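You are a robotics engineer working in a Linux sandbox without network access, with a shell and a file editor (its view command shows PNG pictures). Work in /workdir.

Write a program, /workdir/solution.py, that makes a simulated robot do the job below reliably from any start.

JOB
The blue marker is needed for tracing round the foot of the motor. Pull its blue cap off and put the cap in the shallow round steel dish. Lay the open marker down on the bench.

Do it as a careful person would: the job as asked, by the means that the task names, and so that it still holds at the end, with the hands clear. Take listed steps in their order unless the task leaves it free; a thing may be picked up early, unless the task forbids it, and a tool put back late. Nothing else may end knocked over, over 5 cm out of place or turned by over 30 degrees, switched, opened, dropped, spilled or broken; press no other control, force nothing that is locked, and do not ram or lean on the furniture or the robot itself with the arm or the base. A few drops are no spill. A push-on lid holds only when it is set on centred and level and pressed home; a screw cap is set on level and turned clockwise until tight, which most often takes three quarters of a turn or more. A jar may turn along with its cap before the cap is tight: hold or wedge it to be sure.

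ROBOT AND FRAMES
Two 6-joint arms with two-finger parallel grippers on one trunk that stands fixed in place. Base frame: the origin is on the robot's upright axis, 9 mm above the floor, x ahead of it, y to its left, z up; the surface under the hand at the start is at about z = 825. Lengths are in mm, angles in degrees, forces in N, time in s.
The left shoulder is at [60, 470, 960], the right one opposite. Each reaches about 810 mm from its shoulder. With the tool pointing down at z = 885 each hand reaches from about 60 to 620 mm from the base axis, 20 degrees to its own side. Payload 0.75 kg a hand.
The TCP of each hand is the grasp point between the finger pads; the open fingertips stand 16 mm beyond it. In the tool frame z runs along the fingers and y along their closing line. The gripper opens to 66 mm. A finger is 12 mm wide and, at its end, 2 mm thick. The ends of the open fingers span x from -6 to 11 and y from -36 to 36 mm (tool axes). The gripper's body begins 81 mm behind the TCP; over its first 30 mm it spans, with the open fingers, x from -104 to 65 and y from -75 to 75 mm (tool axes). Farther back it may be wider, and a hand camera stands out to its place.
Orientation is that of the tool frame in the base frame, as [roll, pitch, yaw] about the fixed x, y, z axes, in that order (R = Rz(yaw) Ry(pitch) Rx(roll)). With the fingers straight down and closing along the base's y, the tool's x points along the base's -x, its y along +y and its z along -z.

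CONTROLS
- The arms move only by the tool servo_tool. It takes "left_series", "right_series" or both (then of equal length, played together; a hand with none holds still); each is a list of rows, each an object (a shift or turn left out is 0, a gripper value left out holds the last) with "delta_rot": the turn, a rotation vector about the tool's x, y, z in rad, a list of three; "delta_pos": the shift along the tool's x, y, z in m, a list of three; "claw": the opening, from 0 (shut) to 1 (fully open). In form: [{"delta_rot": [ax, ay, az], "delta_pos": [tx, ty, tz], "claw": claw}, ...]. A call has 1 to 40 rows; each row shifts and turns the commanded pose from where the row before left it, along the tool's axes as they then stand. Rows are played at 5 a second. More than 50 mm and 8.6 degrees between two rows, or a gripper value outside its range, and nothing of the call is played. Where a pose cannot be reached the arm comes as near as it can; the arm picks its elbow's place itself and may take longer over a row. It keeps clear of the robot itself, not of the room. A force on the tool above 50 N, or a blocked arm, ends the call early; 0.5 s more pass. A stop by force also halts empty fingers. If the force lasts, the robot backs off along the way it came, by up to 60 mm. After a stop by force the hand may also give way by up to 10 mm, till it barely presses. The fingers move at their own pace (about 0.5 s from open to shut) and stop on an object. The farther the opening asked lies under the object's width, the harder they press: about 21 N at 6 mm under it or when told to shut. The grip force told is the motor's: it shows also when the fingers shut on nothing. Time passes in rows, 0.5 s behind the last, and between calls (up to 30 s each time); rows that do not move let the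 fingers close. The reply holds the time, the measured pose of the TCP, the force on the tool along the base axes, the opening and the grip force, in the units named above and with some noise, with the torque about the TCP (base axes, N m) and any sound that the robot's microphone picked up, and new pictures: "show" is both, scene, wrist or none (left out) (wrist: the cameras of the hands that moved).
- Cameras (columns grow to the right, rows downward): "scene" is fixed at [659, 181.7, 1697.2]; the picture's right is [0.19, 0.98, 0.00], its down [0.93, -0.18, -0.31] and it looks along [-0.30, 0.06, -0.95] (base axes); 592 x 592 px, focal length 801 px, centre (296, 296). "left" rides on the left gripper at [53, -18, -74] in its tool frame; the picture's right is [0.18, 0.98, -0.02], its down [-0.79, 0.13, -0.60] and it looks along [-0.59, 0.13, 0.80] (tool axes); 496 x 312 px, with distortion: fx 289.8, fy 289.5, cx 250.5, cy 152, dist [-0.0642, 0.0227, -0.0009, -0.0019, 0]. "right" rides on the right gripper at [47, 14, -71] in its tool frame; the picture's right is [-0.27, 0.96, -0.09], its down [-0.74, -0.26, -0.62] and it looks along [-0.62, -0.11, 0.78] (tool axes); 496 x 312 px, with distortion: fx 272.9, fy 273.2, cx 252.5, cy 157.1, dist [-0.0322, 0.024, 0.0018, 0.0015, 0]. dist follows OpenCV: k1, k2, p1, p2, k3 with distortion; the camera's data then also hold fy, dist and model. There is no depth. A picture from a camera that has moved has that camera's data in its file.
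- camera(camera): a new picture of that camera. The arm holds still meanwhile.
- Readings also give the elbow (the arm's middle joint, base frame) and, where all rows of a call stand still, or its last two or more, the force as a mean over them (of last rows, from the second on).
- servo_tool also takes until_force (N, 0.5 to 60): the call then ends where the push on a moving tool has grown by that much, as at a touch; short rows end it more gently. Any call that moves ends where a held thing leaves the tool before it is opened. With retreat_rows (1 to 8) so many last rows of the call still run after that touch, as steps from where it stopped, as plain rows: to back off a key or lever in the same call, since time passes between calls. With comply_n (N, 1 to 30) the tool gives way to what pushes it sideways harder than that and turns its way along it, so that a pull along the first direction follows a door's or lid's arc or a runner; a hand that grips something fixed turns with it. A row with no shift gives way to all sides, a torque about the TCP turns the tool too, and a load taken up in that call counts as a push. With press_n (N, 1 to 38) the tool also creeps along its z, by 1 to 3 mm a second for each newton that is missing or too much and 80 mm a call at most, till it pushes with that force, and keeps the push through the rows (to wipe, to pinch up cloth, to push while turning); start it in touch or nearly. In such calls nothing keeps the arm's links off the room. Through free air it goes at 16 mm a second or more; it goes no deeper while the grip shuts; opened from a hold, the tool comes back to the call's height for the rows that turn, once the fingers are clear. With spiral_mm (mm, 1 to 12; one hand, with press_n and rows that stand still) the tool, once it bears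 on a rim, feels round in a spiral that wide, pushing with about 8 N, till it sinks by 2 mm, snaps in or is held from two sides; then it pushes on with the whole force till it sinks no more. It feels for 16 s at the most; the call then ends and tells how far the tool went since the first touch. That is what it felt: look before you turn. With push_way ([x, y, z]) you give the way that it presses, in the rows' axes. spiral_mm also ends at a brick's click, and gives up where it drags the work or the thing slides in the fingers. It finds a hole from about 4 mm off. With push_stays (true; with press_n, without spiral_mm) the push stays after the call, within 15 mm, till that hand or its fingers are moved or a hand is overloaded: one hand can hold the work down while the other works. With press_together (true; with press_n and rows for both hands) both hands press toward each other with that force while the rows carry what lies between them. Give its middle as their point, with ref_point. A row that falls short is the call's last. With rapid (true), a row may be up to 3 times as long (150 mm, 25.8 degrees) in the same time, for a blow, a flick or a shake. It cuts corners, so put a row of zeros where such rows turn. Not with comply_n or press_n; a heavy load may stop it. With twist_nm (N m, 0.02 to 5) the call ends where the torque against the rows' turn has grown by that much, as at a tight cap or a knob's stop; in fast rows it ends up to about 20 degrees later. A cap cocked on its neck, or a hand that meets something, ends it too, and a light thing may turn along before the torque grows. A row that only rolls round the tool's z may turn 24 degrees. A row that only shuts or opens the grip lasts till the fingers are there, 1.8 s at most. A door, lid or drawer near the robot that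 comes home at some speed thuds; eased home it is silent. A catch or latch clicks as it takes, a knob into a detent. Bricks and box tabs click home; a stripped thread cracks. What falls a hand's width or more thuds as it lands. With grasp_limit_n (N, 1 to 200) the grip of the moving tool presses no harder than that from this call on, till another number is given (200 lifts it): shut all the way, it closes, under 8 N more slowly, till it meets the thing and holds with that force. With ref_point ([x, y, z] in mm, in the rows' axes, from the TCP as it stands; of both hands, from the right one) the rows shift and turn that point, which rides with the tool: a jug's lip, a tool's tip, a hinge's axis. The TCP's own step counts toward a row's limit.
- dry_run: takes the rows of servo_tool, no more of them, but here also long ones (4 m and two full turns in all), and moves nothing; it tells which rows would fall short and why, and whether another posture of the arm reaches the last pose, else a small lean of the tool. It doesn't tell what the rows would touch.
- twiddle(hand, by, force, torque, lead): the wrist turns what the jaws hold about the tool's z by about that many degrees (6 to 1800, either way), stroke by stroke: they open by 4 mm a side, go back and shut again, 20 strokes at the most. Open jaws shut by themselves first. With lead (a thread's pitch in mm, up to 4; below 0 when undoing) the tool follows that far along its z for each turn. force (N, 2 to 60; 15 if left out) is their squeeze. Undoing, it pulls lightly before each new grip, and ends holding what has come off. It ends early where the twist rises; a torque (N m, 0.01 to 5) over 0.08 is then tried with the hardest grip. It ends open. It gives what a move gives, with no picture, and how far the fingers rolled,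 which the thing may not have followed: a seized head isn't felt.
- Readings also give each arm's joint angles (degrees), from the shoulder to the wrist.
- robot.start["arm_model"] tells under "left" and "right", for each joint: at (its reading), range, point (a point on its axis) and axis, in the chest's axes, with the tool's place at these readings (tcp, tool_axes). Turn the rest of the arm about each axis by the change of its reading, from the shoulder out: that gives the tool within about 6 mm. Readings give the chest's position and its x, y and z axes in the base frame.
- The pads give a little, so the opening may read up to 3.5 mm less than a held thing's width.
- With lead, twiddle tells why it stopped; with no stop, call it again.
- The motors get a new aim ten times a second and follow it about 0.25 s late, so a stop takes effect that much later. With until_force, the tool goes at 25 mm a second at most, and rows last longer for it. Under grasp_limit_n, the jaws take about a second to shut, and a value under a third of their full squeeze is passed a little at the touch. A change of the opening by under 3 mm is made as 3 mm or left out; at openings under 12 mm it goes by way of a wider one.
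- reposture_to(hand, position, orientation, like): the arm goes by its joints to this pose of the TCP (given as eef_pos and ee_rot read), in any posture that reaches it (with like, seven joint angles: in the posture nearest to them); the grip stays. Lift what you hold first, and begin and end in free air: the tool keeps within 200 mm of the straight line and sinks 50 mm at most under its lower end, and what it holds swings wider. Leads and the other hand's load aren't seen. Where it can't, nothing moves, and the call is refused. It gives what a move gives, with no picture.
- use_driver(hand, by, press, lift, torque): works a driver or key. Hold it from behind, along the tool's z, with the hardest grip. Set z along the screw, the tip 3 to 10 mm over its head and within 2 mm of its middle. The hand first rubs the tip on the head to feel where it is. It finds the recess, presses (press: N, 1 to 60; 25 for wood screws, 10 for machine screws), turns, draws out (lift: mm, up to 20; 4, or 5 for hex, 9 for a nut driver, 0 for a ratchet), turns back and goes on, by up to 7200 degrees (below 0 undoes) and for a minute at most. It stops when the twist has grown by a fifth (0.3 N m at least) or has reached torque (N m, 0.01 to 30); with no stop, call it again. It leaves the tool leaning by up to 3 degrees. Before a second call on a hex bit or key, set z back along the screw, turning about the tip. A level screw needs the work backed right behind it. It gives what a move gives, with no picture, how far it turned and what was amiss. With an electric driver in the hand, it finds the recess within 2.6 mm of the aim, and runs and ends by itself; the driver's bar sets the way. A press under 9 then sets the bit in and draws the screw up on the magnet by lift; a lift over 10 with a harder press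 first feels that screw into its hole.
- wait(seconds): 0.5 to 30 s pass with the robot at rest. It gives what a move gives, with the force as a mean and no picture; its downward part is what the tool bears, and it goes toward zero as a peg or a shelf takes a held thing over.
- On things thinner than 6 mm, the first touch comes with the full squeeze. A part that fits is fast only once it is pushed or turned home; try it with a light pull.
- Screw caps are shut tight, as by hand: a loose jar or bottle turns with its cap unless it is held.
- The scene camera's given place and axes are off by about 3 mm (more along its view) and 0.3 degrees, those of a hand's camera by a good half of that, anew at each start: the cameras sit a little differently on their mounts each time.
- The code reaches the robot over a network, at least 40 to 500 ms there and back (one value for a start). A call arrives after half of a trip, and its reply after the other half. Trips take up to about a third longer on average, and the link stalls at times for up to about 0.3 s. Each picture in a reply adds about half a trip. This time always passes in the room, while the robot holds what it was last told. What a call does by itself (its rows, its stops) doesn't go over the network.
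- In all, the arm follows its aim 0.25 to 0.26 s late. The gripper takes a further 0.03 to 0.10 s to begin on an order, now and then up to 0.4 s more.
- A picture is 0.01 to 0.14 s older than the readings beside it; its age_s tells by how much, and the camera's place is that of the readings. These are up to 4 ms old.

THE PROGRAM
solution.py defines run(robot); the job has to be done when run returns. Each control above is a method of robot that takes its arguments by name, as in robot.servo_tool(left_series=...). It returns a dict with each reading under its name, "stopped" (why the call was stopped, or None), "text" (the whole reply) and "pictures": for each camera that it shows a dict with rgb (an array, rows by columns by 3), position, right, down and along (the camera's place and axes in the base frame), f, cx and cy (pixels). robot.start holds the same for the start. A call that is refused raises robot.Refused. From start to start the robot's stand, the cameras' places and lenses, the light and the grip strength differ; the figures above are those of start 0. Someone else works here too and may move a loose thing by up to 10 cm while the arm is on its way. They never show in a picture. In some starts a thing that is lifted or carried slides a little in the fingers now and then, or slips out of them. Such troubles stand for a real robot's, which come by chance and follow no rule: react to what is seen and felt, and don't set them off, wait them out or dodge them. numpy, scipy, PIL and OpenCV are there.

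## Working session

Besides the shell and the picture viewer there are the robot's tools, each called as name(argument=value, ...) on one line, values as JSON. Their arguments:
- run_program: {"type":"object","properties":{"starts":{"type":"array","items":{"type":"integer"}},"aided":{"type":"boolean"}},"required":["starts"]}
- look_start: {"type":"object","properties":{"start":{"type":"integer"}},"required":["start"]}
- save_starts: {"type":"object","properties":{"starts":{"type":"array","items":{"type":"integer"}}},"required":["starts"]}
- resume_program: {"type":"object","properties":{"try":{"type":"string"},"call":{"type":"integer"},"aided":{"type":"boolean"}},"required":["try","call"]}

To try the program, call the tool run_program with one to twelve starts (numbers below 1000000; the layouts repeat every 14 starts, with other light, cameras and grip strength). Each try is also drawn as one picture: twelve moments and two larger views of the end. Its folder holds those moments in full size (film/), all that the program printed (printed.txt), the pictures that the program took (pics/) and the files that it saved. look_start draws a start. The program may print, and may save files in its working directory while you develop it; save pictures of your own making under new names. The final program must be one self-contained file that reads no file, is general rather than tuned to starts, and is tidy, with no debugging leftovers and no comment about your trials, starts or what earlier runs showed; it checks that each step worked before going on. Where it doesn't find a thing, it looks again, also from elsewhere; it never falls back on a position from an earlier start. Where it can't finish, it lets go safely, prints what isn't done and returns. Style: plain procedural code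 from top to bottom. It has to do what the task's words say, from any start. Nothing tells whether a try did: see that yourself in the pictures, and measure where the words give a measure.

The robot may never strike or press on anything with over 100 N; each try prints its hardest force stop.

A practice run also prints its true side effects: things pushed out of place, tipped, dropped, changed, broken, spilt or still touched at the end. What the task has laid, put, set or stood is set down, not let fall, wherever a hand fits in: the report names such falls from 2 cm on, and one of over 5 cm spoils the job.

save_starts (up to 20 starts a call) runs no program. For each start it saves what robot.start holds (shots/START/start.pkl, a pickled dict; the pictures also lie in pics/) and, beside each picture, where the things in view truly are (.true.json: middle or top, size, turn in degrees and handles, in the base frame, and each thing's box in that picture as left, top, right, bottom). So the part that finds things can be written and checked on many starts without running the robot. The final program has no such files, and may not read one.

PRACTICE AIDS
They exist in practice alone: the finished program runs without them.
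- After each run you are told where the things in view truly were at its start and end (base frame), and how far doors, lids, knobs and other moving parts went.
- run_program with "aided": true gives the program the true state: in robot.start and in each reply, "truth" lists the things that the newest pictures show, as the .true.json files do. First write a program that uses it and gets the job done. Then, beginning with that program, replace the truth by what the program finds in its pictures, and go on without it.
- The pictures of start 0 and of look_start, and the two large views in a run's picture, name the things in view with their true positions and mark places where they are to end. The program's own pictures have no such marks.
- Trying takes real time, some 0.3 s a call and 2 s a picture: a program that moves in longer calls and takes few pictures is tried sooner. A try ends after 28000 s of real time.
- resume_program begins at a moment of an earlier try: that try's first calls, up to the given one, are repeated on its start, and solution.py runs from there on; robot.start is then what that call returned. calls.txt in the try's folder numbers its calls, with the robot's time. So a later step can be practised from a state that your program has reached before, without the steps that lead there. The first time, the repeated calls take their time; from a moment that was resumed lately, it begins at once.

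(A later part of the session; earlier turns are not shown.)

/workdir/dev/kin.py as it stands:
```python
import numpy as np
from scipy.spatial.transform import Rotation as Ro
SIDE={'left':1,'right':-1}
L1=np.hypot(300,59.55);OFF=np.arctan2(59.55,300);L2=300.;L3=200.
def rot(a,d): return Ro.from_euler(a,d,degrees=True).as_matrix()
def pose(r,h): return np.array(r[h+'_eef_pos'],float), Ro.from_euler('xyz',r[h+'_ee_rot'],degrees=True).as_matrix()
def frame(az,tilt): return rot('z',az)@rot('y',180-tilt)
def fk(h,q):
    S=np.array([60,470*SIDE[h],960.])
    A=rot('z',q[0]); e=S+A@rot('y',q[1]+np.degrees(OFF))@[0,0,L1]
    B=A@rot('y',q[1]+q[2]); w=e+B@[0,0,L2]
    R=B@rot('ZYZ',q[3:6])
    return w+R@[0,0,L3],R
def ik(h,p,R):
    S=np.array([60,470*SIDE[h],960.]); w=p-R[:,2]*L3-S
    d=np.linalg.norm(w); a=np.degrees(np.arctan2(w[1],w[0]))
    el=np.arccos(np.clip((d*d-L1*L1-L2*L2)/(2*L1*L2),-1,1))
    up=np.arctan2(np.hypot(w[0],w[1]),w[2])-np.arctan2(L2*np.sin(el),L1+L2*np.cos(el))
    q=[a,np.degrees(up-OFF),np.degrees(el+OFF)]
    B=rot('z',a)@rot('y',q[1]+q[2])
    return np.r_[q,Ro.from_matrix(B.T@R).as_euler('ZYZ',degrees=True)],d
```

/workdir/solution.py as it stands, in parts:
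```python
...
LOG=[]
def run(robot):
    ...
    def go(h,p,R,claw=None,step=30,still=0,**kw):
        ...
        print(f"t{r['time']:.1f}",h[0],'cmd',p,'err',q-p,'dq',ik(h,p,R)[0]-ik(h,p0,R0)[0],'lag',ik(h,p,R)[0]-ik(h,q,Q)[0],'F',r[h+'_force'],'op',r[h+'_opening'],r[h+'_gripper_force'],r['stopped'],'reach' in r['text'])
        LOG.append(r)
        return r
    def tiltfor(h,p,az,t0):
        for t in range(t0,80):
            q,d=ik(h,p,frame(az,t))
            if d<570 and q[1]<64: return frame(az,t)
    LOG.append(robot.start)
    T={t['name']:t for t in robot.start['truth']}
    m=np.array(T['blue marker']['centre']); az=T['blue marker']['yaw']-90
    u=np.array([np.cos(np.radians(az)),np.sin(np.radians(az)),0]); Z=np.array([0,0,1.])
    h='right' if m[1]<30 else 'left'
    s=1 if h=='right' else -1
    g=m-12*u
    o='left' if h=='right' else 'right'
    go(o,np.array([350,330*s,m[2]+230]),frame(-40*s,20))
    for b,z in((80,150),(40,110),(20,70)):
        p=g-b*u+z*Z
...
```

View /workdir/view/a.png

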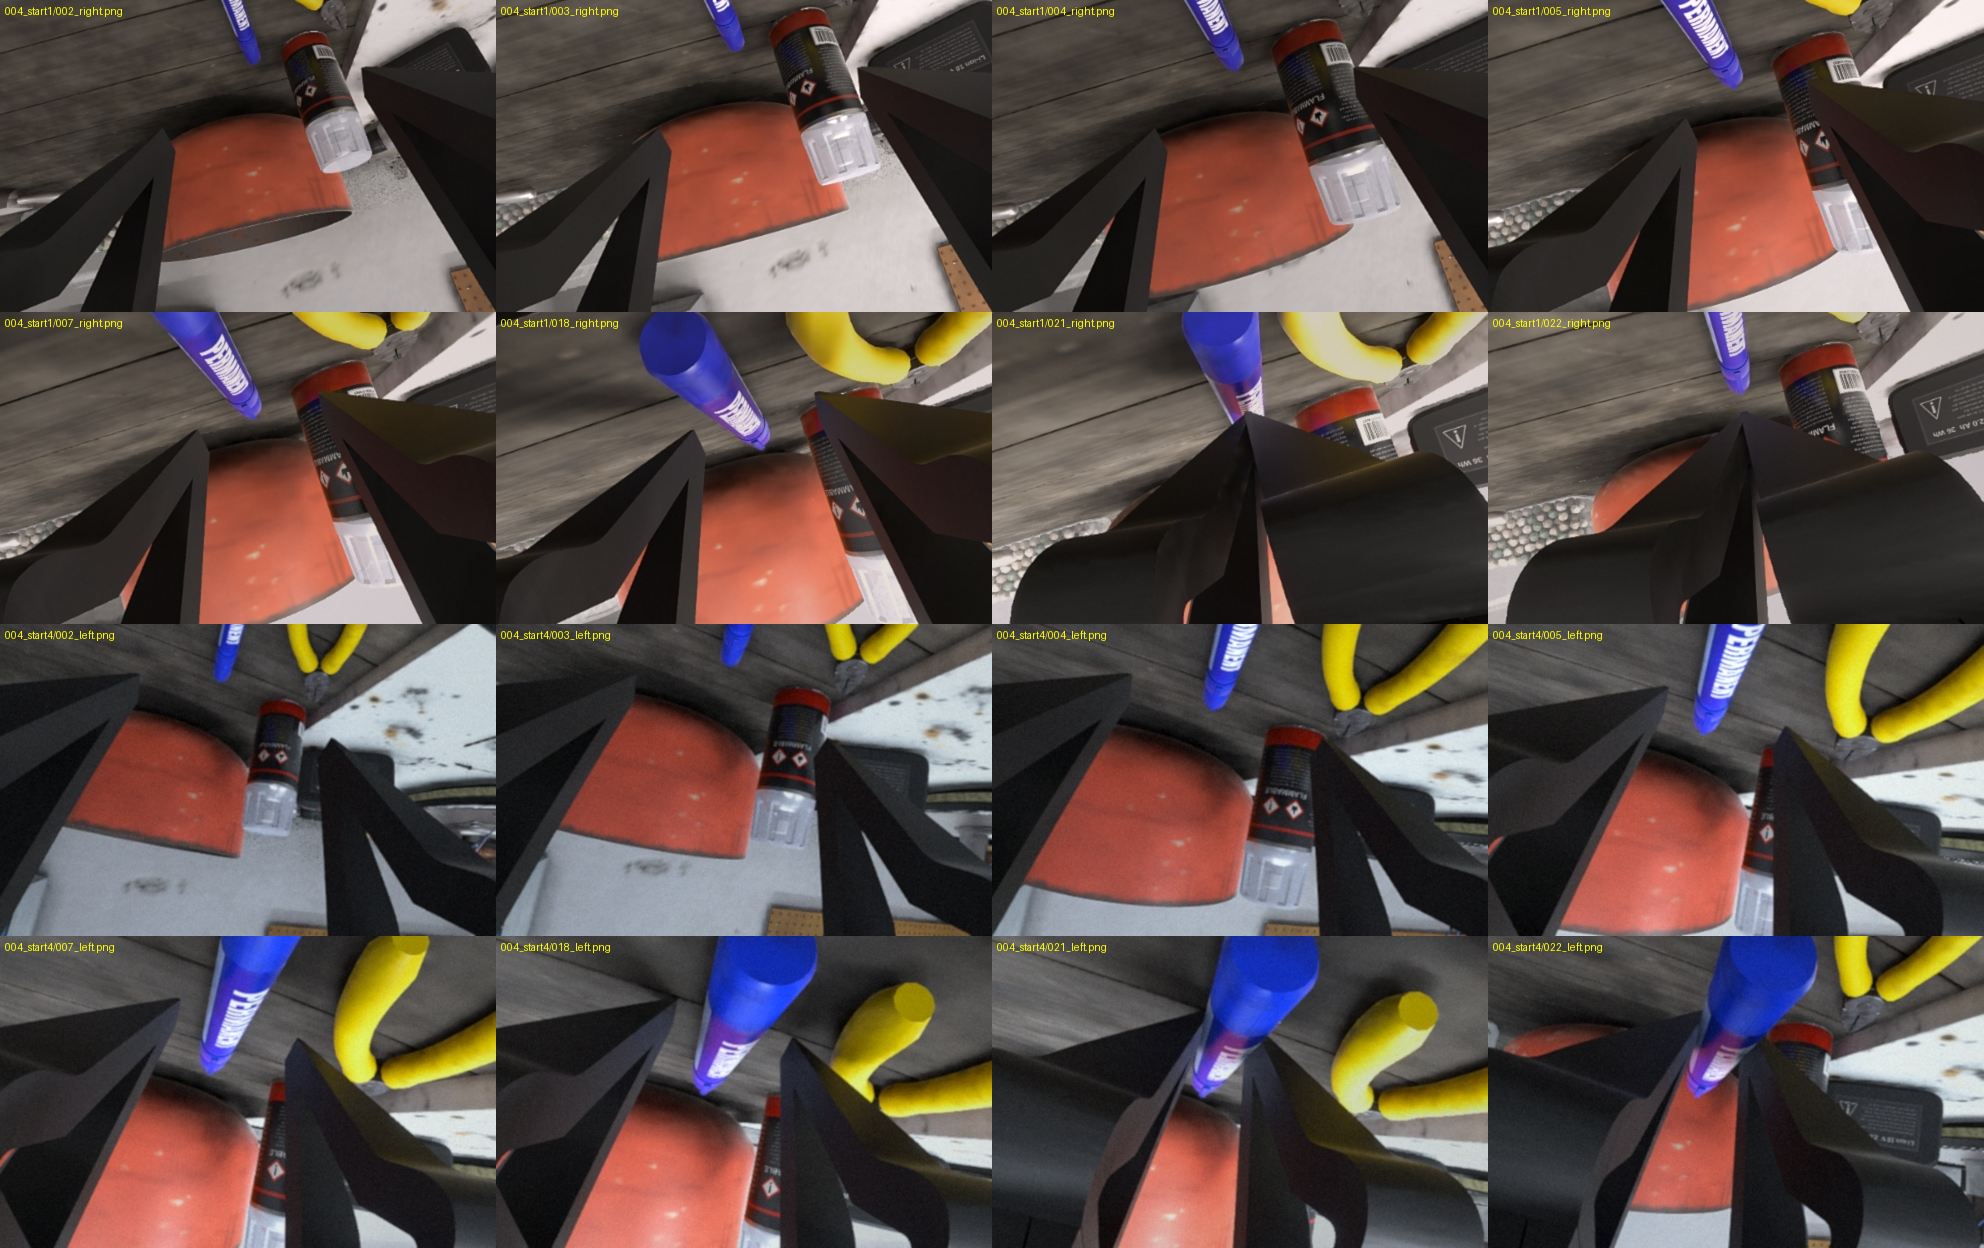

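View /workdir/view/b.png

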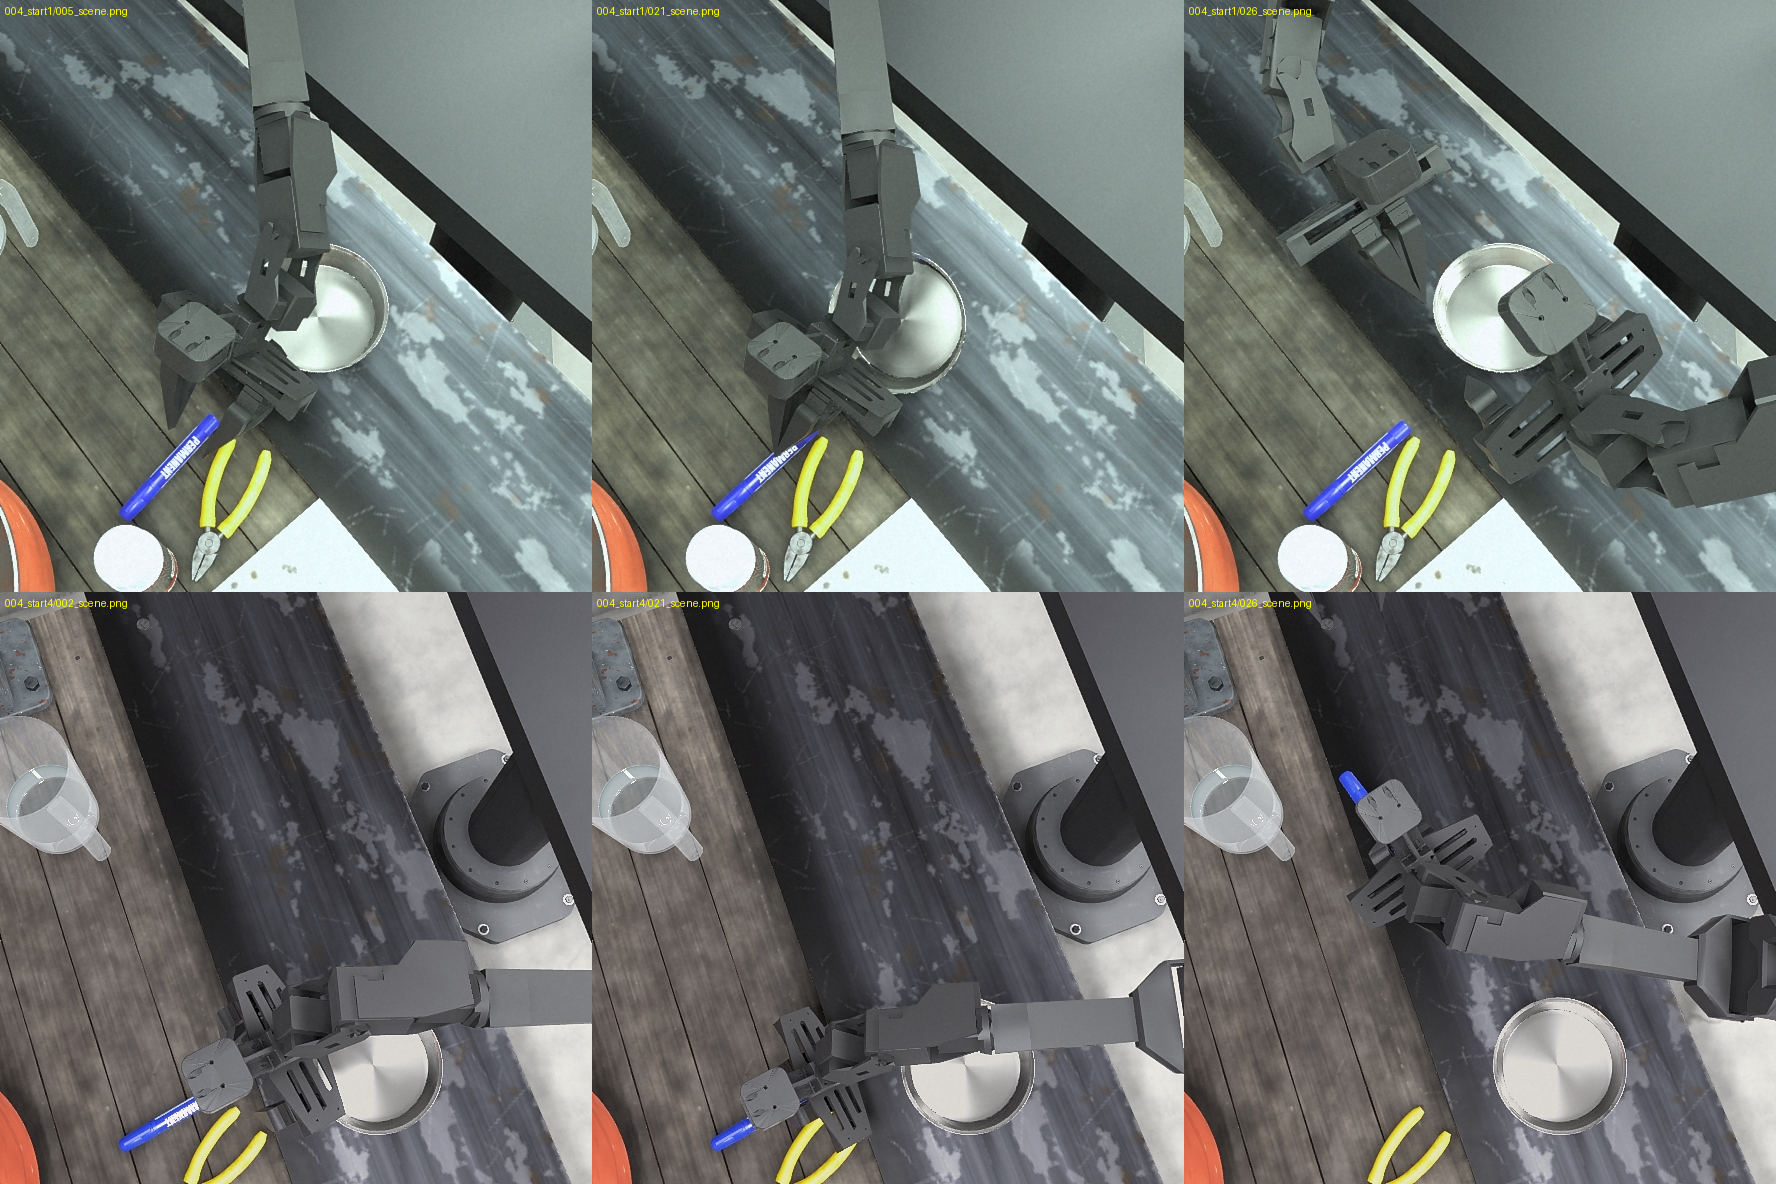

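```bash
cd /workdir; python3 - <<'EOF'
s=open('solution.py').read()
i=s.index("    T={t['name']")
open('dev/exp_head.py','w').write(s[:i])
s=s[:i]+'''
    go('left',np.array([400,330,1100.]),frame(-20,20))
    R=frame(50,90)@rot('z',-90)
    go('right',np.array([480,50,1150.]),frame(50,80))
    go('right',np.array([560,130,1150.]),R,show='scene',claw=0.25)
    go('right',np.array([560,130,1150.]),frame(50,90),show='scene')
    go('right',np.array([560,130,1150.]),frame(50,90)@rot('z',90),show='scene')
    go('right',np.array([560,130,1150.]),frame(50,90)@rot('z',170),show='scene')
    pickle.dump(LOG,open('log.pkl','wb'))
'''
open('solution.py','w').write(s)
EOF
cat > dev/cam.py <<'EOF'
import numpy as np, cv2
def Kd(p): return np.array([[p['f'],0,p['cx']],[0,p.get('fy',p['f']),p['cy']],[0,0,1.]]), np.array(p.get('dist',np.zeros(5)),float)
def axes(p): return np.array([p['right'],p['down'],p['along']],float)
def project(p,X):
    K,d=Kd(p); c=(np.asarray(X,float).reshape(-1,3)-p['position'])@axes(p).T
    z=np.maximum(c[:,2],1e-3);x=np.clip(c[:,0]/z,-1.6,1.6);y=np.clip(c[:,1]/z,-1.6,1.6);r=x*x+y*y;k=1+d[0]*r+d[1]*r*r
    return np.c_[K[0,0]*(x*k+2*d[2]*x*y+d[3]*(r+2*x*x))+K[0,2],K[1,1]*(y*k+d[2]*(r+2*y*y)+2*d[3]*x*y)+K[1,2]]
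def rays(p,uv):
    K,d=Kd(p); n=cv2.undistortPoints(np.asarray(uv,float).reshape(-1,1,2),K,d).reshape(-1,2)
    v=np.c_[n,np.ones(len(n))]@axes(p); return v/np.linalg.norm(v,axis=1)[:,None]
def onplane(p,uv,z):
    v=rays(p,uv); return p['position']+v*((z-p['position'][2])/v[:,2])[:,None]
EOF
cat > dev/poseerr.py <<'EOF'
import sys;sys.path.insert(0,'/workdir/dev')
from kin import *; from cam import *
import pickle,json
np.set_printoptions(precision=1,suppress=True,linewidth=200)
def ortho(p,z,x0,x1,y0,y1):
    gx,gy=np.meshgrid(np.arange(x0,x1),np.arange(y0,y1))
    uv=project(p,np.c_[gx.ravel(),gy.ravel(),np.full(gx.size,z)]).reshape(*gx.shape,2).astype(np.float32)-0.5
    g=cv2.remap(cv2.cvtColor(p['rgb'],cv2.COLOR_RGB2GRAY),uv[...,0],uv[...,1],cv2.INTER_LINEAR)
    return cv2.createCLAHE(3,(6,6)).apply(g)
def truepose(sc,p,z,x0,x1):
    y0,y1=p['position'][1]-400,p['position'][1]+400
    a=ortho(sc,z,x0,x1,y0,y1);b=ortho(p,z,x0,x1,y0,y1)
    sift=cv2.SIFT_create(contrastThreshold=0.01);ka,da=sift.detectAndCompute(a,None);kb,db=sift.detectAndCompute(b,None)
    ms=[m for m,n in cv2.BFMatcher().knnMatch(da,db,k=2) if m.distance<0.85*n.distance and np.linalg.norm(np.subtract(ka[m.queryIdx].pt,kb[m.trainIdx].pt))<60]
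    if len(ms)<12: return None
    X=np.array([[ka[m.queryIdx].pt[0]+x0,ka[m.queryIdx].pt[1]+y0,z] for m in ms]);U=project(p,[[kb[m.trainIdx].pt[0]+x0,kb[m.trainIdx].pt[1]+y0,z] for m in ms])
    from scipy.optimize import least_squares
    def cam(v):
        q=dict(p);E=Ro.from_rotvec(v[:3]).as_matrix()
        for k in('right','down','along'):q[k]=E@p[k]
        q['position']=p['position']+v[3:];return q
    v=np.zeros(6)
    for sc_ in(10,3,1): v=least_squares(lambda v:(project(cam(v),X)-U).ravel(),v,loss='cauchy',f_scale=sc_,x_scale=[.01]*3+[1]*3).x
    n=(np.linalg.norm(project(cam(v),X)-U,axis=1)<1.5).sum()
    return v,n
if __name__=='__main__':
  for s in range(20):
    d=pickle.load(open(f'/workdir/shots/{s}/start.pkl','rb'))
    T={t['name']:t for t in json.load(open(f'/workdir/shots/{s}/pics/000_scene.true.json'))['things']}
    z=T['steel parts dish']['foot_top_z'][0];mx=T['blue marker']['centre'][0]
    for h in SIDE:
        o=truepose(d['pictures']['scene'],d['pictures'][h],z,mx-330,mx-90)
        if o and o[1]>25:
            v,n=o;p,R=pose(d,h);c=d['pictures'][h]['position']
            print(s,h,n,'rot',np.degrees(v[:3]),'cam',v[3:],'tcp',Ro.from_rotvec(v[:3]).apply(p-c)+c+v[3:]-p, ik(h,p,R)[0][0].round())
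EOF
python3 dev/poseerr.py
```

```text
0 left 56 rot [-0.7 -0.6 -2. ] cam [1.7 3.5 2.5] tcp [3.1 0.7 2.9] -3.0
0 right 94 rot [ 3.6  1.1 -1. ] cam [-1.6  5.2  1.5] tcp [-3.2  8.9 -0.1] 65.0
1 left 54 rot [ 3.2 -2.6  0.2] cam [-2.4 -5.6 -4.1] tcp [ 0.7 -1.4 -1.3] -52.0
1 right 170 rot [ 3.4 -0.4  0.6] cam [-7.6 -3.2  4.3] tcp [-7.   1.5  4.2] 51.0
2 left 119 rot [-0.9  0.3 -0.7] cam [3.8 1.8 0.5] tcp [3.6 0.  0. ] -61.0
2 right 191 rot [0.8 2.2 0.5] cam [ 5.3 -3.8  3. ] tcp [ 2.5 -2.4  0.8] 42.0
3 left 73 rot [-0.4 -2.9  2.2] cam [ -1.4 -10.3  -3.9] tcp [ 1.5 -8.8 -1.5] -36.0
3 right 32 rot [-2.9 -0.3  1. ] cam [2.7 5.  5.7] tcp [3.3 2.2 6.7] 0.0
4 right 262 rot [ 1.2  0.7 -0.4] cam [-0.8 -1.8  1.4] tcp [-1.8 -0.5  0.5] 64.0
5 left 92 rot [1.4 2.3 0.9] cam [3.9 5.3 6. ] tcp [0.9 7.7 4.5] -52.0
5 right 215 rot [-0.6 -2.1  0. ] cam [-2.4 -0.9 -1. ] tcp [ 0.1 -1.6  1. ] 50.0
6 left 106 rot [-0.2  1.1 -1.6] cam [-3.3  3.   3.2] tcp [-4.4  1.4  2.2] -50.0
6 right 107 rot [-1.9 -0.2  2.4] cam [-0.1 -6.1 -3.4] tcp [ 0.7 -6.7 -2.9] 62.0
7 left 203 rot [ 0.  -0.8  2. ] cam [ 3.9 -0.9 -2.7] tcp [ 4.3  1.  -2. ] -61.0
7 right 118 rot [-0.8 -1.9  1.5] cam [ 3.4  5.2 -8.5] tcp [ 6.2  5.4 -6.7] 36.0
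8 left 50 rot [-0.5  0.3 -6.6] cam [-5.1  5.7  1.9] tcp [-4.2 -0.7  1.5] -36.0
8 right 281 rot [ 3.   3.7 -0. ] cam [ 1.  -4.4  7.6] tcp [-3.6 -0.8  4.2] 50.0
9 left 70 rot [ 2.2 -0.5 -1.9] cam [-4.4 -2.4  0. ] tcp [-3.6 -1.3  0.7] -0.0
9 right 81 rot [-1.  -2.5  4.5] cam [-10.1  -7.1  -2.8] tcp [-6.4 -4.  -0.2] 28.0
10 left 76 rot [-0.4 -0.3  2.8] cam [-6.9 -1.3 -0.2] tcp [-7.2  0.8 -0.1] -42.0
10 right 88 rot [ 1.1 -2.3  1.3] cam [-8.1  8.3 -5.2] tcp [-4.6 10.9 -3.3] 44.0
11 right 212 rot [-1.8 -3.1 -1.7] cam [-10.   1.  -4.] tcp [-6.6 -2.9 -0.5] 63.0
12 left 123 rot [-0.5  1.6 -2.2] cam [ 0.2 -3.5  3.3] tcp [-1.3 -5.7  2. ] -51.0
12 right 206 rot [3.4 3.2 1.3] cam [  1.3 -10.1   3.2] tcp [-2.8 -4.5 -0.1] 51.0
13 left 195 rot [ 0.7  0.4 -0.7] cam [-1.4 -1.6  1.5] tcp [-1.8 -1.3  1.2] -50.0
13 right 156 rot [ 1.1 -2.3  0.6] cam [-4.4  8.8 -5.5] tcp [-1.3 10.7 -4.1] 61.0
14 left 42 rot [-0.5 -0.1 -1.3] cam [0.9 4.3 3.1] tcp [1.2 2.5 3.1] -6.0
14 right 55 rot [ 3.5  0.4 -0.2] cam [-2.4  8.9 -0. ] tcp [-3.  13.2 -1.1] 58.0
15 left 65 rot [ 3.3 -1.7 -0.6] cam [ 5.4 -0.2 -0. ] tcp [7.6 3.5 2.2] -41.0
15 right 52 rot [ 3.7 -0.6  0.4] cam [-6.4  3.  -1.7] tcp [-5.5  8.  -2.1] 53.0
16 left 118 rot [-0.9  0.1 -0.3] cam [-7.1 -1.1 -0.2] tcp [-7.1 -2.5 -0.5] -52.0
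16 right 96 rot [0.7 2.3 0.6] cam [-2.3 -8.1 -0.9] tcp [-5.2 -6.6 -3. ] 42.0
17 left 143 rot [-0.1 -2.6  2.3] cam [ 6.5 -8.1 -8.6] tcp [ 9.1 -6.  -6.1] -36.0
17 right 56 rot [-1.8 -1.   1.1] cam [ 5.4  4.3 -2.8] tcp [ 7.1  3.  -1.3] -0.0
18 right 126 rot [ 1.1  0.7 -0.9] cam [-3.  -0.7  2.4] tcp [-4.3 -0.   1.4] 63.0
19 left 74 rot [1.4 2.1 0.7] cam [-5.5  4.2  6.5] tcp [-8.3  6.5  5.1] -54.0
19 right 177 rot [-0.3 -2.1  0.4] cam [-11.1  -0.6   1. ] tcp [-8.3 -0.7  2.7] 51.0
```

run_program(starts=[5], aided=true)

```text
start 5: the program ran to its end; ended at 23 s after 6 calls; force stops 0; side effects: none; picture: runs/005_start5/film.png
truly, at the start (base frame, mm): blue marker middle [624.0, -44.0, 791.0], turned 95.0 degrees; steel parts dish middle [427.0, -36.0, 819.0], turned -107.0 degrees; thin drill bit middle [626.0, 208.0, 802.0], turned 84.0 degrees; yellow pliers middle [619.0, 28.0, 790.0], turned -156.0 degrees; wide-head screw middle [619.0, 242.0, 804.0], turned 137.0 degrees; pliers handle middle [613.0, 3.0, 790.0], turned to 0.0 degrees (shut 0.0, open 32.0); measuring jug middle [590.0, -324.0, 848.0], turned 164.0 degrees; short screw middle [636.0, 340.0, 803.0], turned -53.0 degrees; slim screw middle [686.0, 245.0, 803.0], turned -170.0 degrees; spray can cap middle [726.0, 21.0, 893.0], turned -166.0 degrees; marker cap middle [672.0, -40.0, 791.0], turned 95.0 degrees; cutting oil can middle [726.0, 21.0, 836.0], turned -166.0 degrees
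truly, at the end (base frame, mm): blue marker middle [624.0, -44.0, 791.0], turned 95.0 degrees; thin drill bit middle [626.0, 208.0, 802.0], turned 84.0 degrees; short screw middle [636.0, 340.0, 803.0], turned -53.0 degrees; wide-head screw middle [619.0, 242.0, 804.0], turned 137.0 degrees; grey motor lead middle [750.0, 335.0, 906.0]; drill battery middle [752.0, 132.0, 836.0], turned -149.0 degrees; yellow pliers middle [619.0, 28.0, 790.0], turned -156.0 degrees; cutting oil can middle [726.0, 21.0, 836.0], turned -166.0 degrees; taped splice middle [694.0, 385.0, 842.0], turned 143.0 degrees; pliers handle middle [613.0, 3.0, 790.0], turned to 0.0 degrees (shut 0.0, open 32.0); blue motor lead middle [774.0, 344.0, 910.0]; slim screw middle [686.0, 245.0, 803.0], turned -170.0 degrees; steel parts dish middle [427.0, -36.0, 819.0], turned -107.0 degrees; marker cap middle [672.0, -40.0, 791.0], turned 95.0 degrees; bearing bridge middle [796.0, 405.0, 935.0], turned -161.0 degrees; motor fan middle [796.0, 405.0, 908.0], turned to -0.0 degrees (shut 0.0, open 360.0)
truly, parts that move: pliers handle turns from 0 (shut) to 32 (open) degrees: 0 at the start, 0 to 0 on the way, 0 at the end; motor fan turns from 0 (shut) to 360 (open) degrees: -0 at the start, -0 to -0 on the way, -0 at the end
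t2.3 l cmd [ 400.  330. 1100.] err [ 0.8 -1.2 -4.5] dq [ 28.8 -27.3  16.6   1.1 -10.1  48.6] lag [-0.1 -0.6 -0.1  0.5  0.   0.2] F [12.8, -5.7, 8.3] op 66.0 0.1 None False
t6.4 r cmd [ 480.   50. 1150.] err [-2.5 -0.6 -1.2] dq [  1.4  15.9 -11.2 -17.6 -85.3 -32.3] lag [-0.3  0.4 -0.5  3.3 -0.5 -3.5] F [-9.4, -17.1, -3.0] op 66.0 0.1 None False
t10.4 r cmd [ 560.  130. 1150.] err [-6.6 -3.8  0.5] dq [  -1.3   37.5  -60.9   16.8   13.2 -107. ] lag [-0.4  2.1 -3.3  2.8  0.3 -7.9] F [-6.1, -9.4, 0.6] op 16.1 0.1 None True
t14.4 r cmd [ 560.  130. 1150.] err [-4.2 -3.4 -5.8] dq [ 0.  0.  0.  0. -0. 90.] lag [-0.3  1.6 -3.4  2.4  0.8 -7.5] F [-4.9, -9.2, 0.0] op 16.1 0.0 None False
t18.4 r cmd [ 560.  130. 1150.] err [ -2.5   0.2 -24.2] dq [ 0.  0.  0. -0.  0. 90.] lag [-0.2  0.9 -4.7  1.2  1.3 -5.9] F [5.8, 8.6, -1.7] op 16.1 0.0 None False
t22.2 r cmd [ 560.  130. 1150.] err [-5.3 -4.5  0.7] dq [ 0.  0.  0.  0.  0. 80.] lag [-0.1  1.6 -2.3 -0.4  0.  -4.3] F [-1.4, -0.4, 3.8] op 16.1 0.1 None False
```

```bash
cd /workdir; python3 - <<'EOF'
import sys;sys.path.insert(0,'/workdir/dev')
from kin import *; from cam import *
import pickle
L=pickle.load(open('runs/005_start5/log.pkl','rb'))
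out=[]
for k,r in enumerate(L[3:]):
    p,R=pose(r,'right');sc=r['pictures']['scene']
    ax=0 if k in(0,2) else 1
    gz,gx=np.meshgrid(np.arange(-260,40,1/3),np.arange(-130,110,1/3))
    X=p+gz[...,None]*R[:,2]+gx[...,None]*R[:,ax]
    uv=project(sc,X).reshape(*gz.shape,2).astype(np.float32)-.5
    im=cv2.remap(sc['rgb'],uv[...,0],uv[...,1],cv2.INTER_CUBIC);im=(255*(im/255)**0.7).astype(np.uint8)
    for z in range(-250,40,25):
        for x in range(-125,110,25): cv2.circle(im,((z+260)*3,(x+130)*3),4 if x==0 and z==0 else 2,(255,0,0),-1)
    print(R.T@(L[0]['pictures']['right']['position']*0), pose(L[0],'right')[1].T@(L[0]['pictures']['right']['position']-pose(L[0],'right')[0]))
    out.append(im)
cv2.imwrite('view/a.png',np.vstack([np.hstack(out[:2]),np.hstack(out[2:])])[...,::-1])
EOF
```

```text
[0. 0. 0.] [ 49.91857948  14.85913429 -70.82655964]
[0. 0. 0.] [ 49.91857948  14.85913429 -70.82655964]
[0. 0. 0.] [ 49.91857948  14.85913429 -70.82655964]
[0. 0. 0.] [ 49.91857948  14.85913429 -70.82655964]
```

View /workdir/view/a.png

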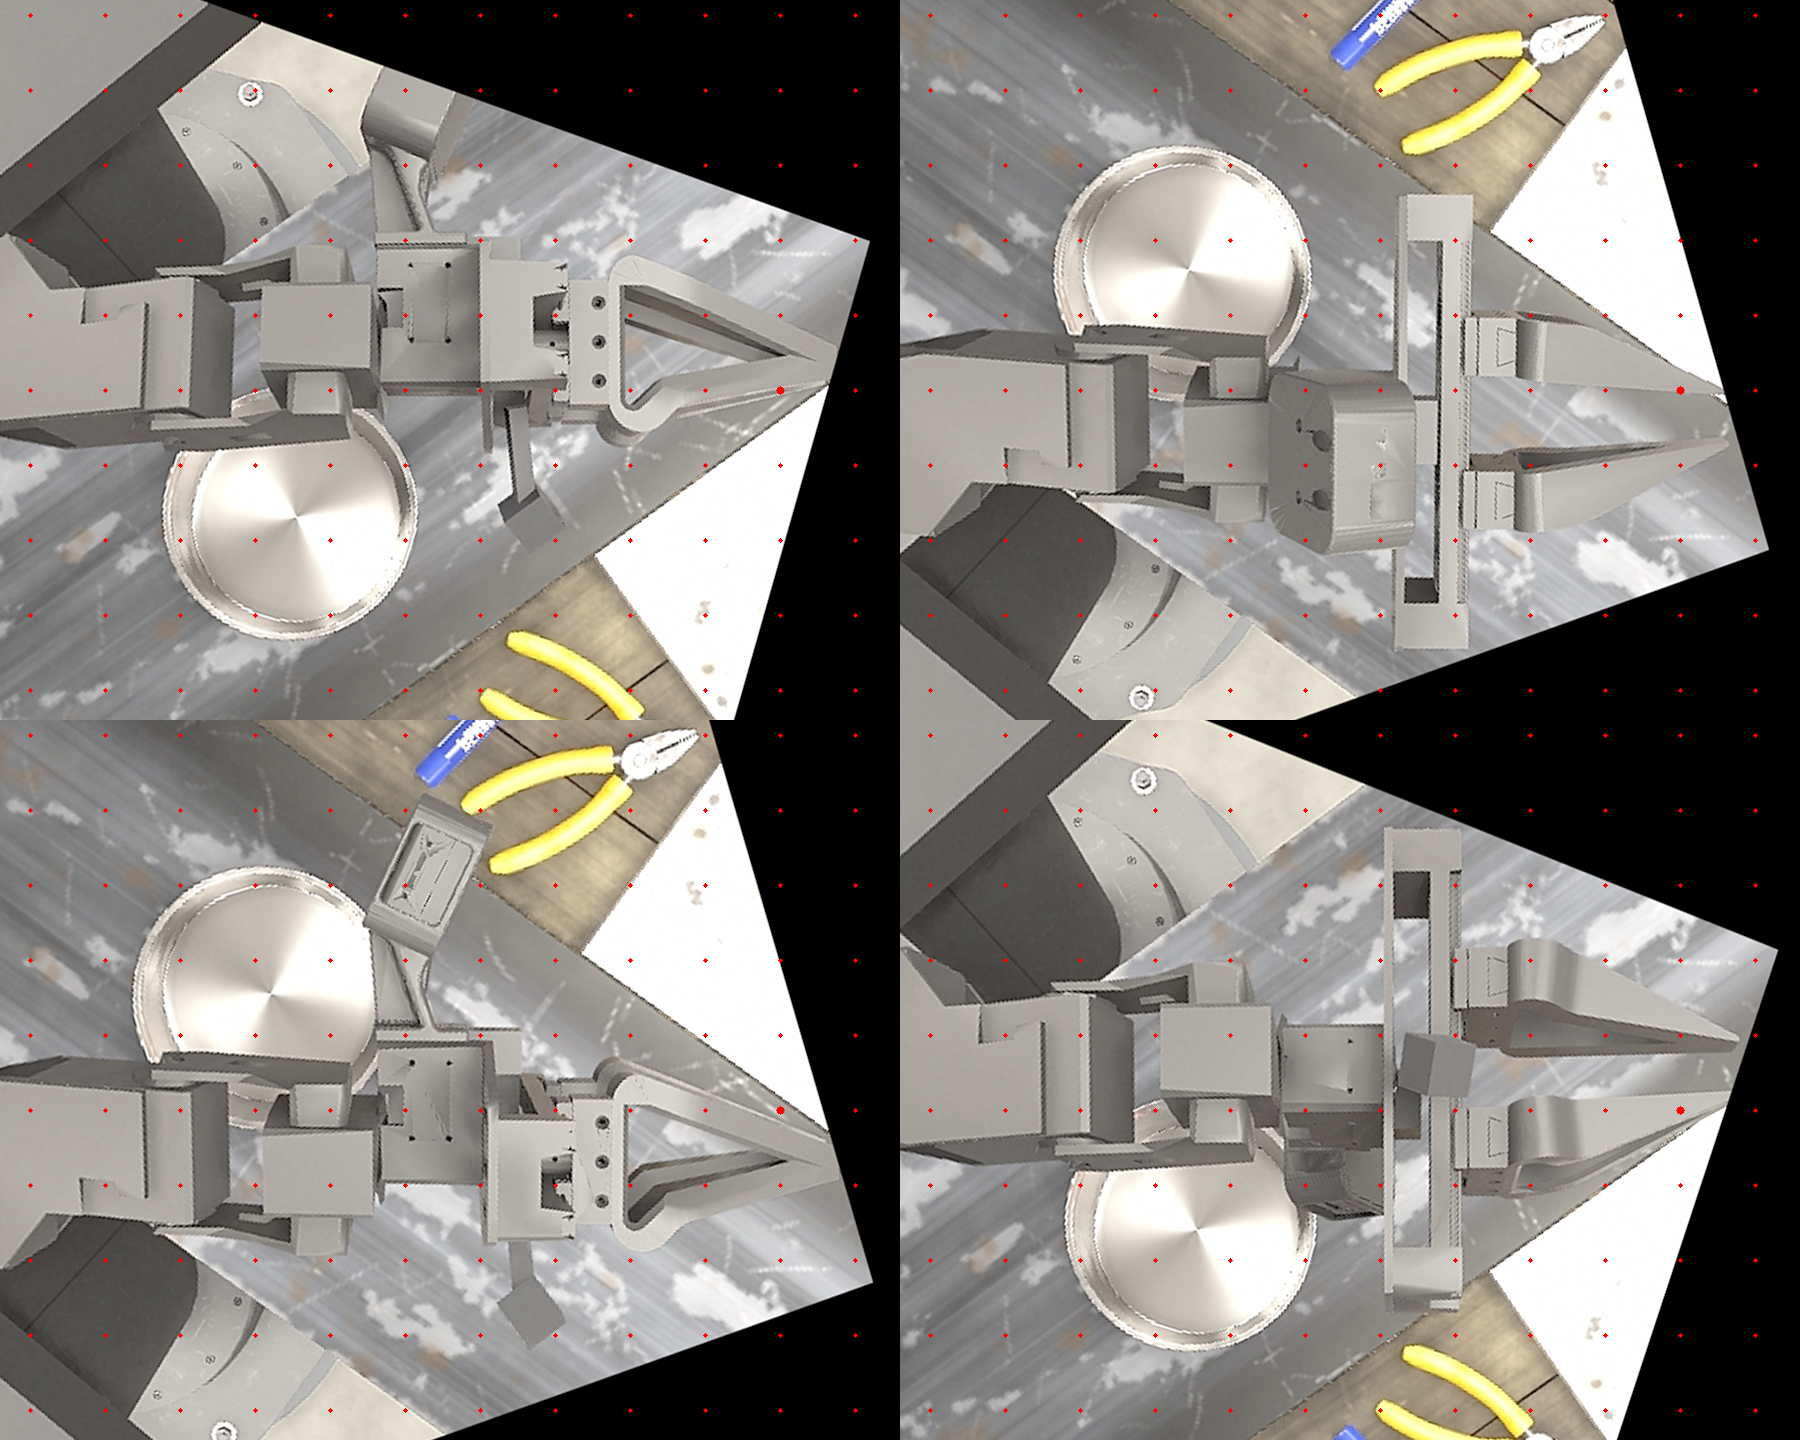

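```bash
cd /workdir; cat > dev/plan1.py <<'EOF'
import sys;sys.path.insert(0,'/workdir/dev')
from kin import *; from cam import *
import pickle,json,itertools
np.set_printoptions(precision=0,suppress=True,linewidth=200)
for s in range(14):
    T={t['name']:t for t in json.load(open(f'/workdir/shots/{s}/pics/000_scene.true.json'))['things']}
    m=np.array(T['blue marker']['centre']);az=T['blue marker']['yaw']-90;D=T['steel parts dish'];dc=np.array(D['centre']);dr=D['size'][0]/2;dz=D['foot_top_z'][1]
    u=rot('z',az)[:,0]
    for h in SIDE:
        o=[]
        for du,lat,yw in ((-15,0,0),(0,0,0),(-15,10,0),(0,10,0),(0,0,10),(0,15,0),(0,10,8)):
            for t in range(10,60):
                R=rot('z',az-yw*SIDE[h])@rot('x',-lat*SIDE[h])@rot('y',180-t)
                p=m+du*u-R@[2,0,10]
                q,d=ik(h,p,R)
                if d<585 and q[1]<65:
                    c=p+R@[57,-15*SIDE[h],-82]
                    a=np.hypot(*(c-dc)[:2])-dr;b=c[2]-dz
                    cl=np.hypot(max(a,0),max(b,0))-14
                    o.append(f't{t} c{cl:.0f}'.ljust(9));break
            else:o.append('-')
        if '-' not in o: print(s,h[0],*o)
EOF
python3 dev/plan1.py
python3 - <<'EOF'
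import sys;sys.path.insert(0,'/workdir/dev')
from kin import *; from cam import *
import pickle
out=[]
for s,h in((3,'right'),(4,'right'),(9,'right'),(9,'left'),(1,'left'),(5,'left')):
    d=pickle.load(open(f'/workdir/shots/{s}/start.pkl','rb'));p,R=pose(d,h);c=d['pictures'][h];col=[]
    for y in(-33,33):
        gz,gx=np.meshgrid(np.arange(-10,25,1/8),np.arange(-20,20,1/8))
        X=p+gz[...,None]*R[:,2]+gx[...,None]*R[:,0]+y*R[:,1]
        uv=project(c,X).reshape(*gz.shape,2).astype(np.float32)-.5
        im=cv2.remap(c['rgb'],uv[...,0],uv[...,1],cv2.INTER_CUBIC);im=(255*(im/255)**0.6).astype(np.uint8)
        for z in range(-10,25,5):
            for x in range(-20,20,5): cv2.circle(im,((z+10)*8,(x+20)*8),3 if x==0 and z==0 else 1,(255,0,0),-1)
        col.append(im)
    out.append(np.vstack(col))
cv2.imwrite('/workdir/view/a.png',np.hstack(out)[...,::-1])
EOF
```

```text
0 l t10 c61   t10 c72   t10 c55   t10 c67   t10 c66   t10 c64   t10 c64  
1 r t42 c-2   t48 c10   t32 c5    t37 c16   t40 c14   t32 c20   t34 c20  
2 r t35 c-14  t40 c-3   t30 c-6   t35 c2    t37 c3    t33 c5    t35 c7   
3 l t28 c22   t32 c33   t21 c26   t25 c36   t29 c29   t22 c37   t24 c34  
4 l t37 c42   t41 c52   t33 c40   t37 c51   t39 c44   t35 c50   t37 c44  
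5 r t41 c-3   t50 c8    t33 c4    t38 c15   t41 c14   t35 c18   t36 c19  
6 l t38 c25   t42 c36   t27 c28   t31 c39   t35 c31   t25 c41   t28 c36  
7 r t33 c6    t38 c17   t28 c13   t33 c21   t35 c20   t30 c25   t32 c25  
8 r t44 c-0   t54 c11   t36 c8    t41 c18   t43 c22   t37 c22   t38 c26  
9 r t32 c13   t36 c25   t33 c14   t37 c25   t38 c26   t38 c26   t39 c28  
11 l t23 c42   t27 c51   t15 c49   t20 c55   t24 c47   t16 c58   t19 c53  
```

View /workdir/view/a.png

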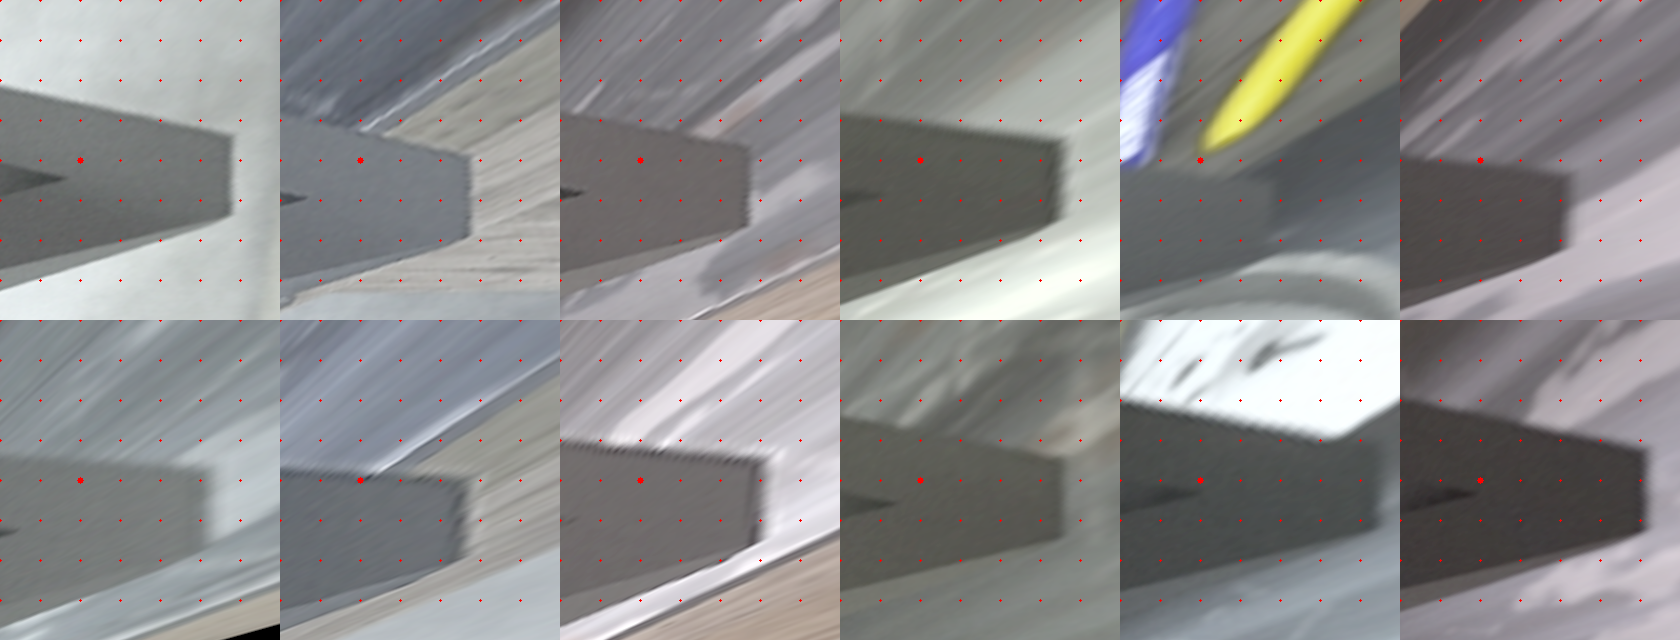

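```bash
cd /workdir; cat > dev/plan2.py <<'EOF'
import sys;sys.path.insert(0,'/workdir/dev')
from kin import *; from cam import *
import pickle,json,itertools
np.set_printoptions(precision=0,suppress=True,linewidth=200)
opts=((0,10,10),(0,15,10),(0,15,15),(0,20,10),(8,15,10),(8,15,15),(8,20,10),(8,20,15),(8,25,0),(0,25,0))
print('    ',*[str(o).replace(' ','').ljust(12) for o in opts])
for s in (1,2,5,7,8,10,12,13,9):
    T={t['name']:t for t in json.load(open(f'/workdir/shots/{s}/pics/000_scene.true.json'))['things']}
    m=np.array(T['blue marker']['centre']);az=T['blue marker']['yaw']-90;D=T['steel parts dish'];dc=np.array(D['centre']);dr=D['size'][0]/2;dz=D['foot_top_z'][1]
    u=rot('z',az)[:,0]
    for h in SIDE:
        o=[]
        for du,lat,yw in opts:
            for t in range(10,50):
                R=rot('z',az-yw*SIDE[h])@rot('x',-lat*SIDE[h])@rot('y',180-t)
                p=m+du*u-R@[2,0,10]
                q,d=ik(h,p,R)
                if d<588 and q[1]<65.5:
                    c=p+R@[57,-15*SIDE[h],-82]
                    a=np.hypot(*(c-dc)[:2])-dr;b=c[2]-dz
                    cl=np.hypot(max(a,0),max(b,0))-14
                    o.append(f't{t} c{cl:.0f} p{c[2]-14-D["foot_top_z"][0]:.0f}'.ljust(12));break
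            else:o.append('-'.ljust(12))
        if any('t' in a for a in o): print(f'{s:2}',h[0],*o)
EOF
python3 dev/plan2.py
```

```text
     (0,10,10)    (0,15,10)    (0,15,15)    (0,20,10)    (8,15,10)    (8,15,15)    (8,20,10)    (8,20,15)    (8,25,0)     (0,25,0)    
 1 l t26 c27 p37  t21 c36 p45  t21 c38 p45  t17 c44 p50  t23 c41 p42  t23 c43 p42  t19 c48 p47  t20 c49 p46  t13 c55 p53  t11 c51 p56 
 1 r t32 c22 p28  t30 c26 p31  t30 c30 p31  t27 c33 p36  t32 c32 p28  t32 c36 p28  t29 c37 p33  t30 c41 p31  t25 c38 p38  t23 c34 p41 
 2 r t34 c9 p24   t33 c12 p26  t34 c17 p25  t32 c16 p28  t36 c17 p22  t37 c21 p20  t35 c20 p23  t37 c24 p20  t31 c18 p29  t29 c13 p32 
 5 r t35 c22 p22  t32 c27 p27  t33 c30 p25  t30 c31 p30  t35 c31 p22  t35 c36 p22  t33 c35 p25  t34 c39 p24  t29 c34 p31  t27 c30 p34 
 7 r t31 c27 p29  t30 c30 p31  t31 c33 p30  t29 c34 p33  t33 c35 p26  t33 c39 p26  t32 c38 p28  t33 c41 p26  t28 c37 p34  t25 c34 p38 
 8 l -            t45 c15 p6   t40 c15 p15  t37 c18 p20  -            t43 c21 p10  t41 c23 p13  t38 c24 p18  -            t36 c23 p21 
 8 r t37 c29 p19  t34 c34 p25  t35 c40 p23  t32 c39 p28  t37 c38 p20  t37 c44 p20  t35 c43 p23  t36 c48 p22  t31 c39 p29  t29 c35 p32 
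10 l t35 c18 p22  t29 c24 p32  t28 c27 p33  t24 c31 p39  t32 c29 p27  t30 c32 p30  t27 c35 p35  t26 c39 p36  t22 c40 p41  t19 c37 p45 
10 r t44 c16 p6   t41 c20 p12  t41 c24 p12  t39 c23 p16  t45 c25 p5   t44 c30 p7   t42 c28 p11  t43 c32 p9   t40 c24 p14  t36 c20 p20 
12 l t44 c9 p7    t35 c15 p23  t32 c19 p28  t29 c21 p33  t37 c21 p20  t35 c24 p23  t31 c27 p30  t30 c30 p31  t27 c30 p35  t24 c26 p39 
13 l t30 c17 p31  t24 c27 p40  t24 c28 p40  t19 c36 p47  t26 c31 p37  t26 c33 p37  t21 c40 p44  t22 c41 p43  t15 c47 p51  t13 c43 p53 
 9 r t39 c29 p15  t41 c29 p12  t43 c33 p9   t42 c30 p11  t43 c35 p9   t46 c38 p3   t44 c36 p7   t48 c38 p1   t40 c33 p14  t38 c27 p17 
```

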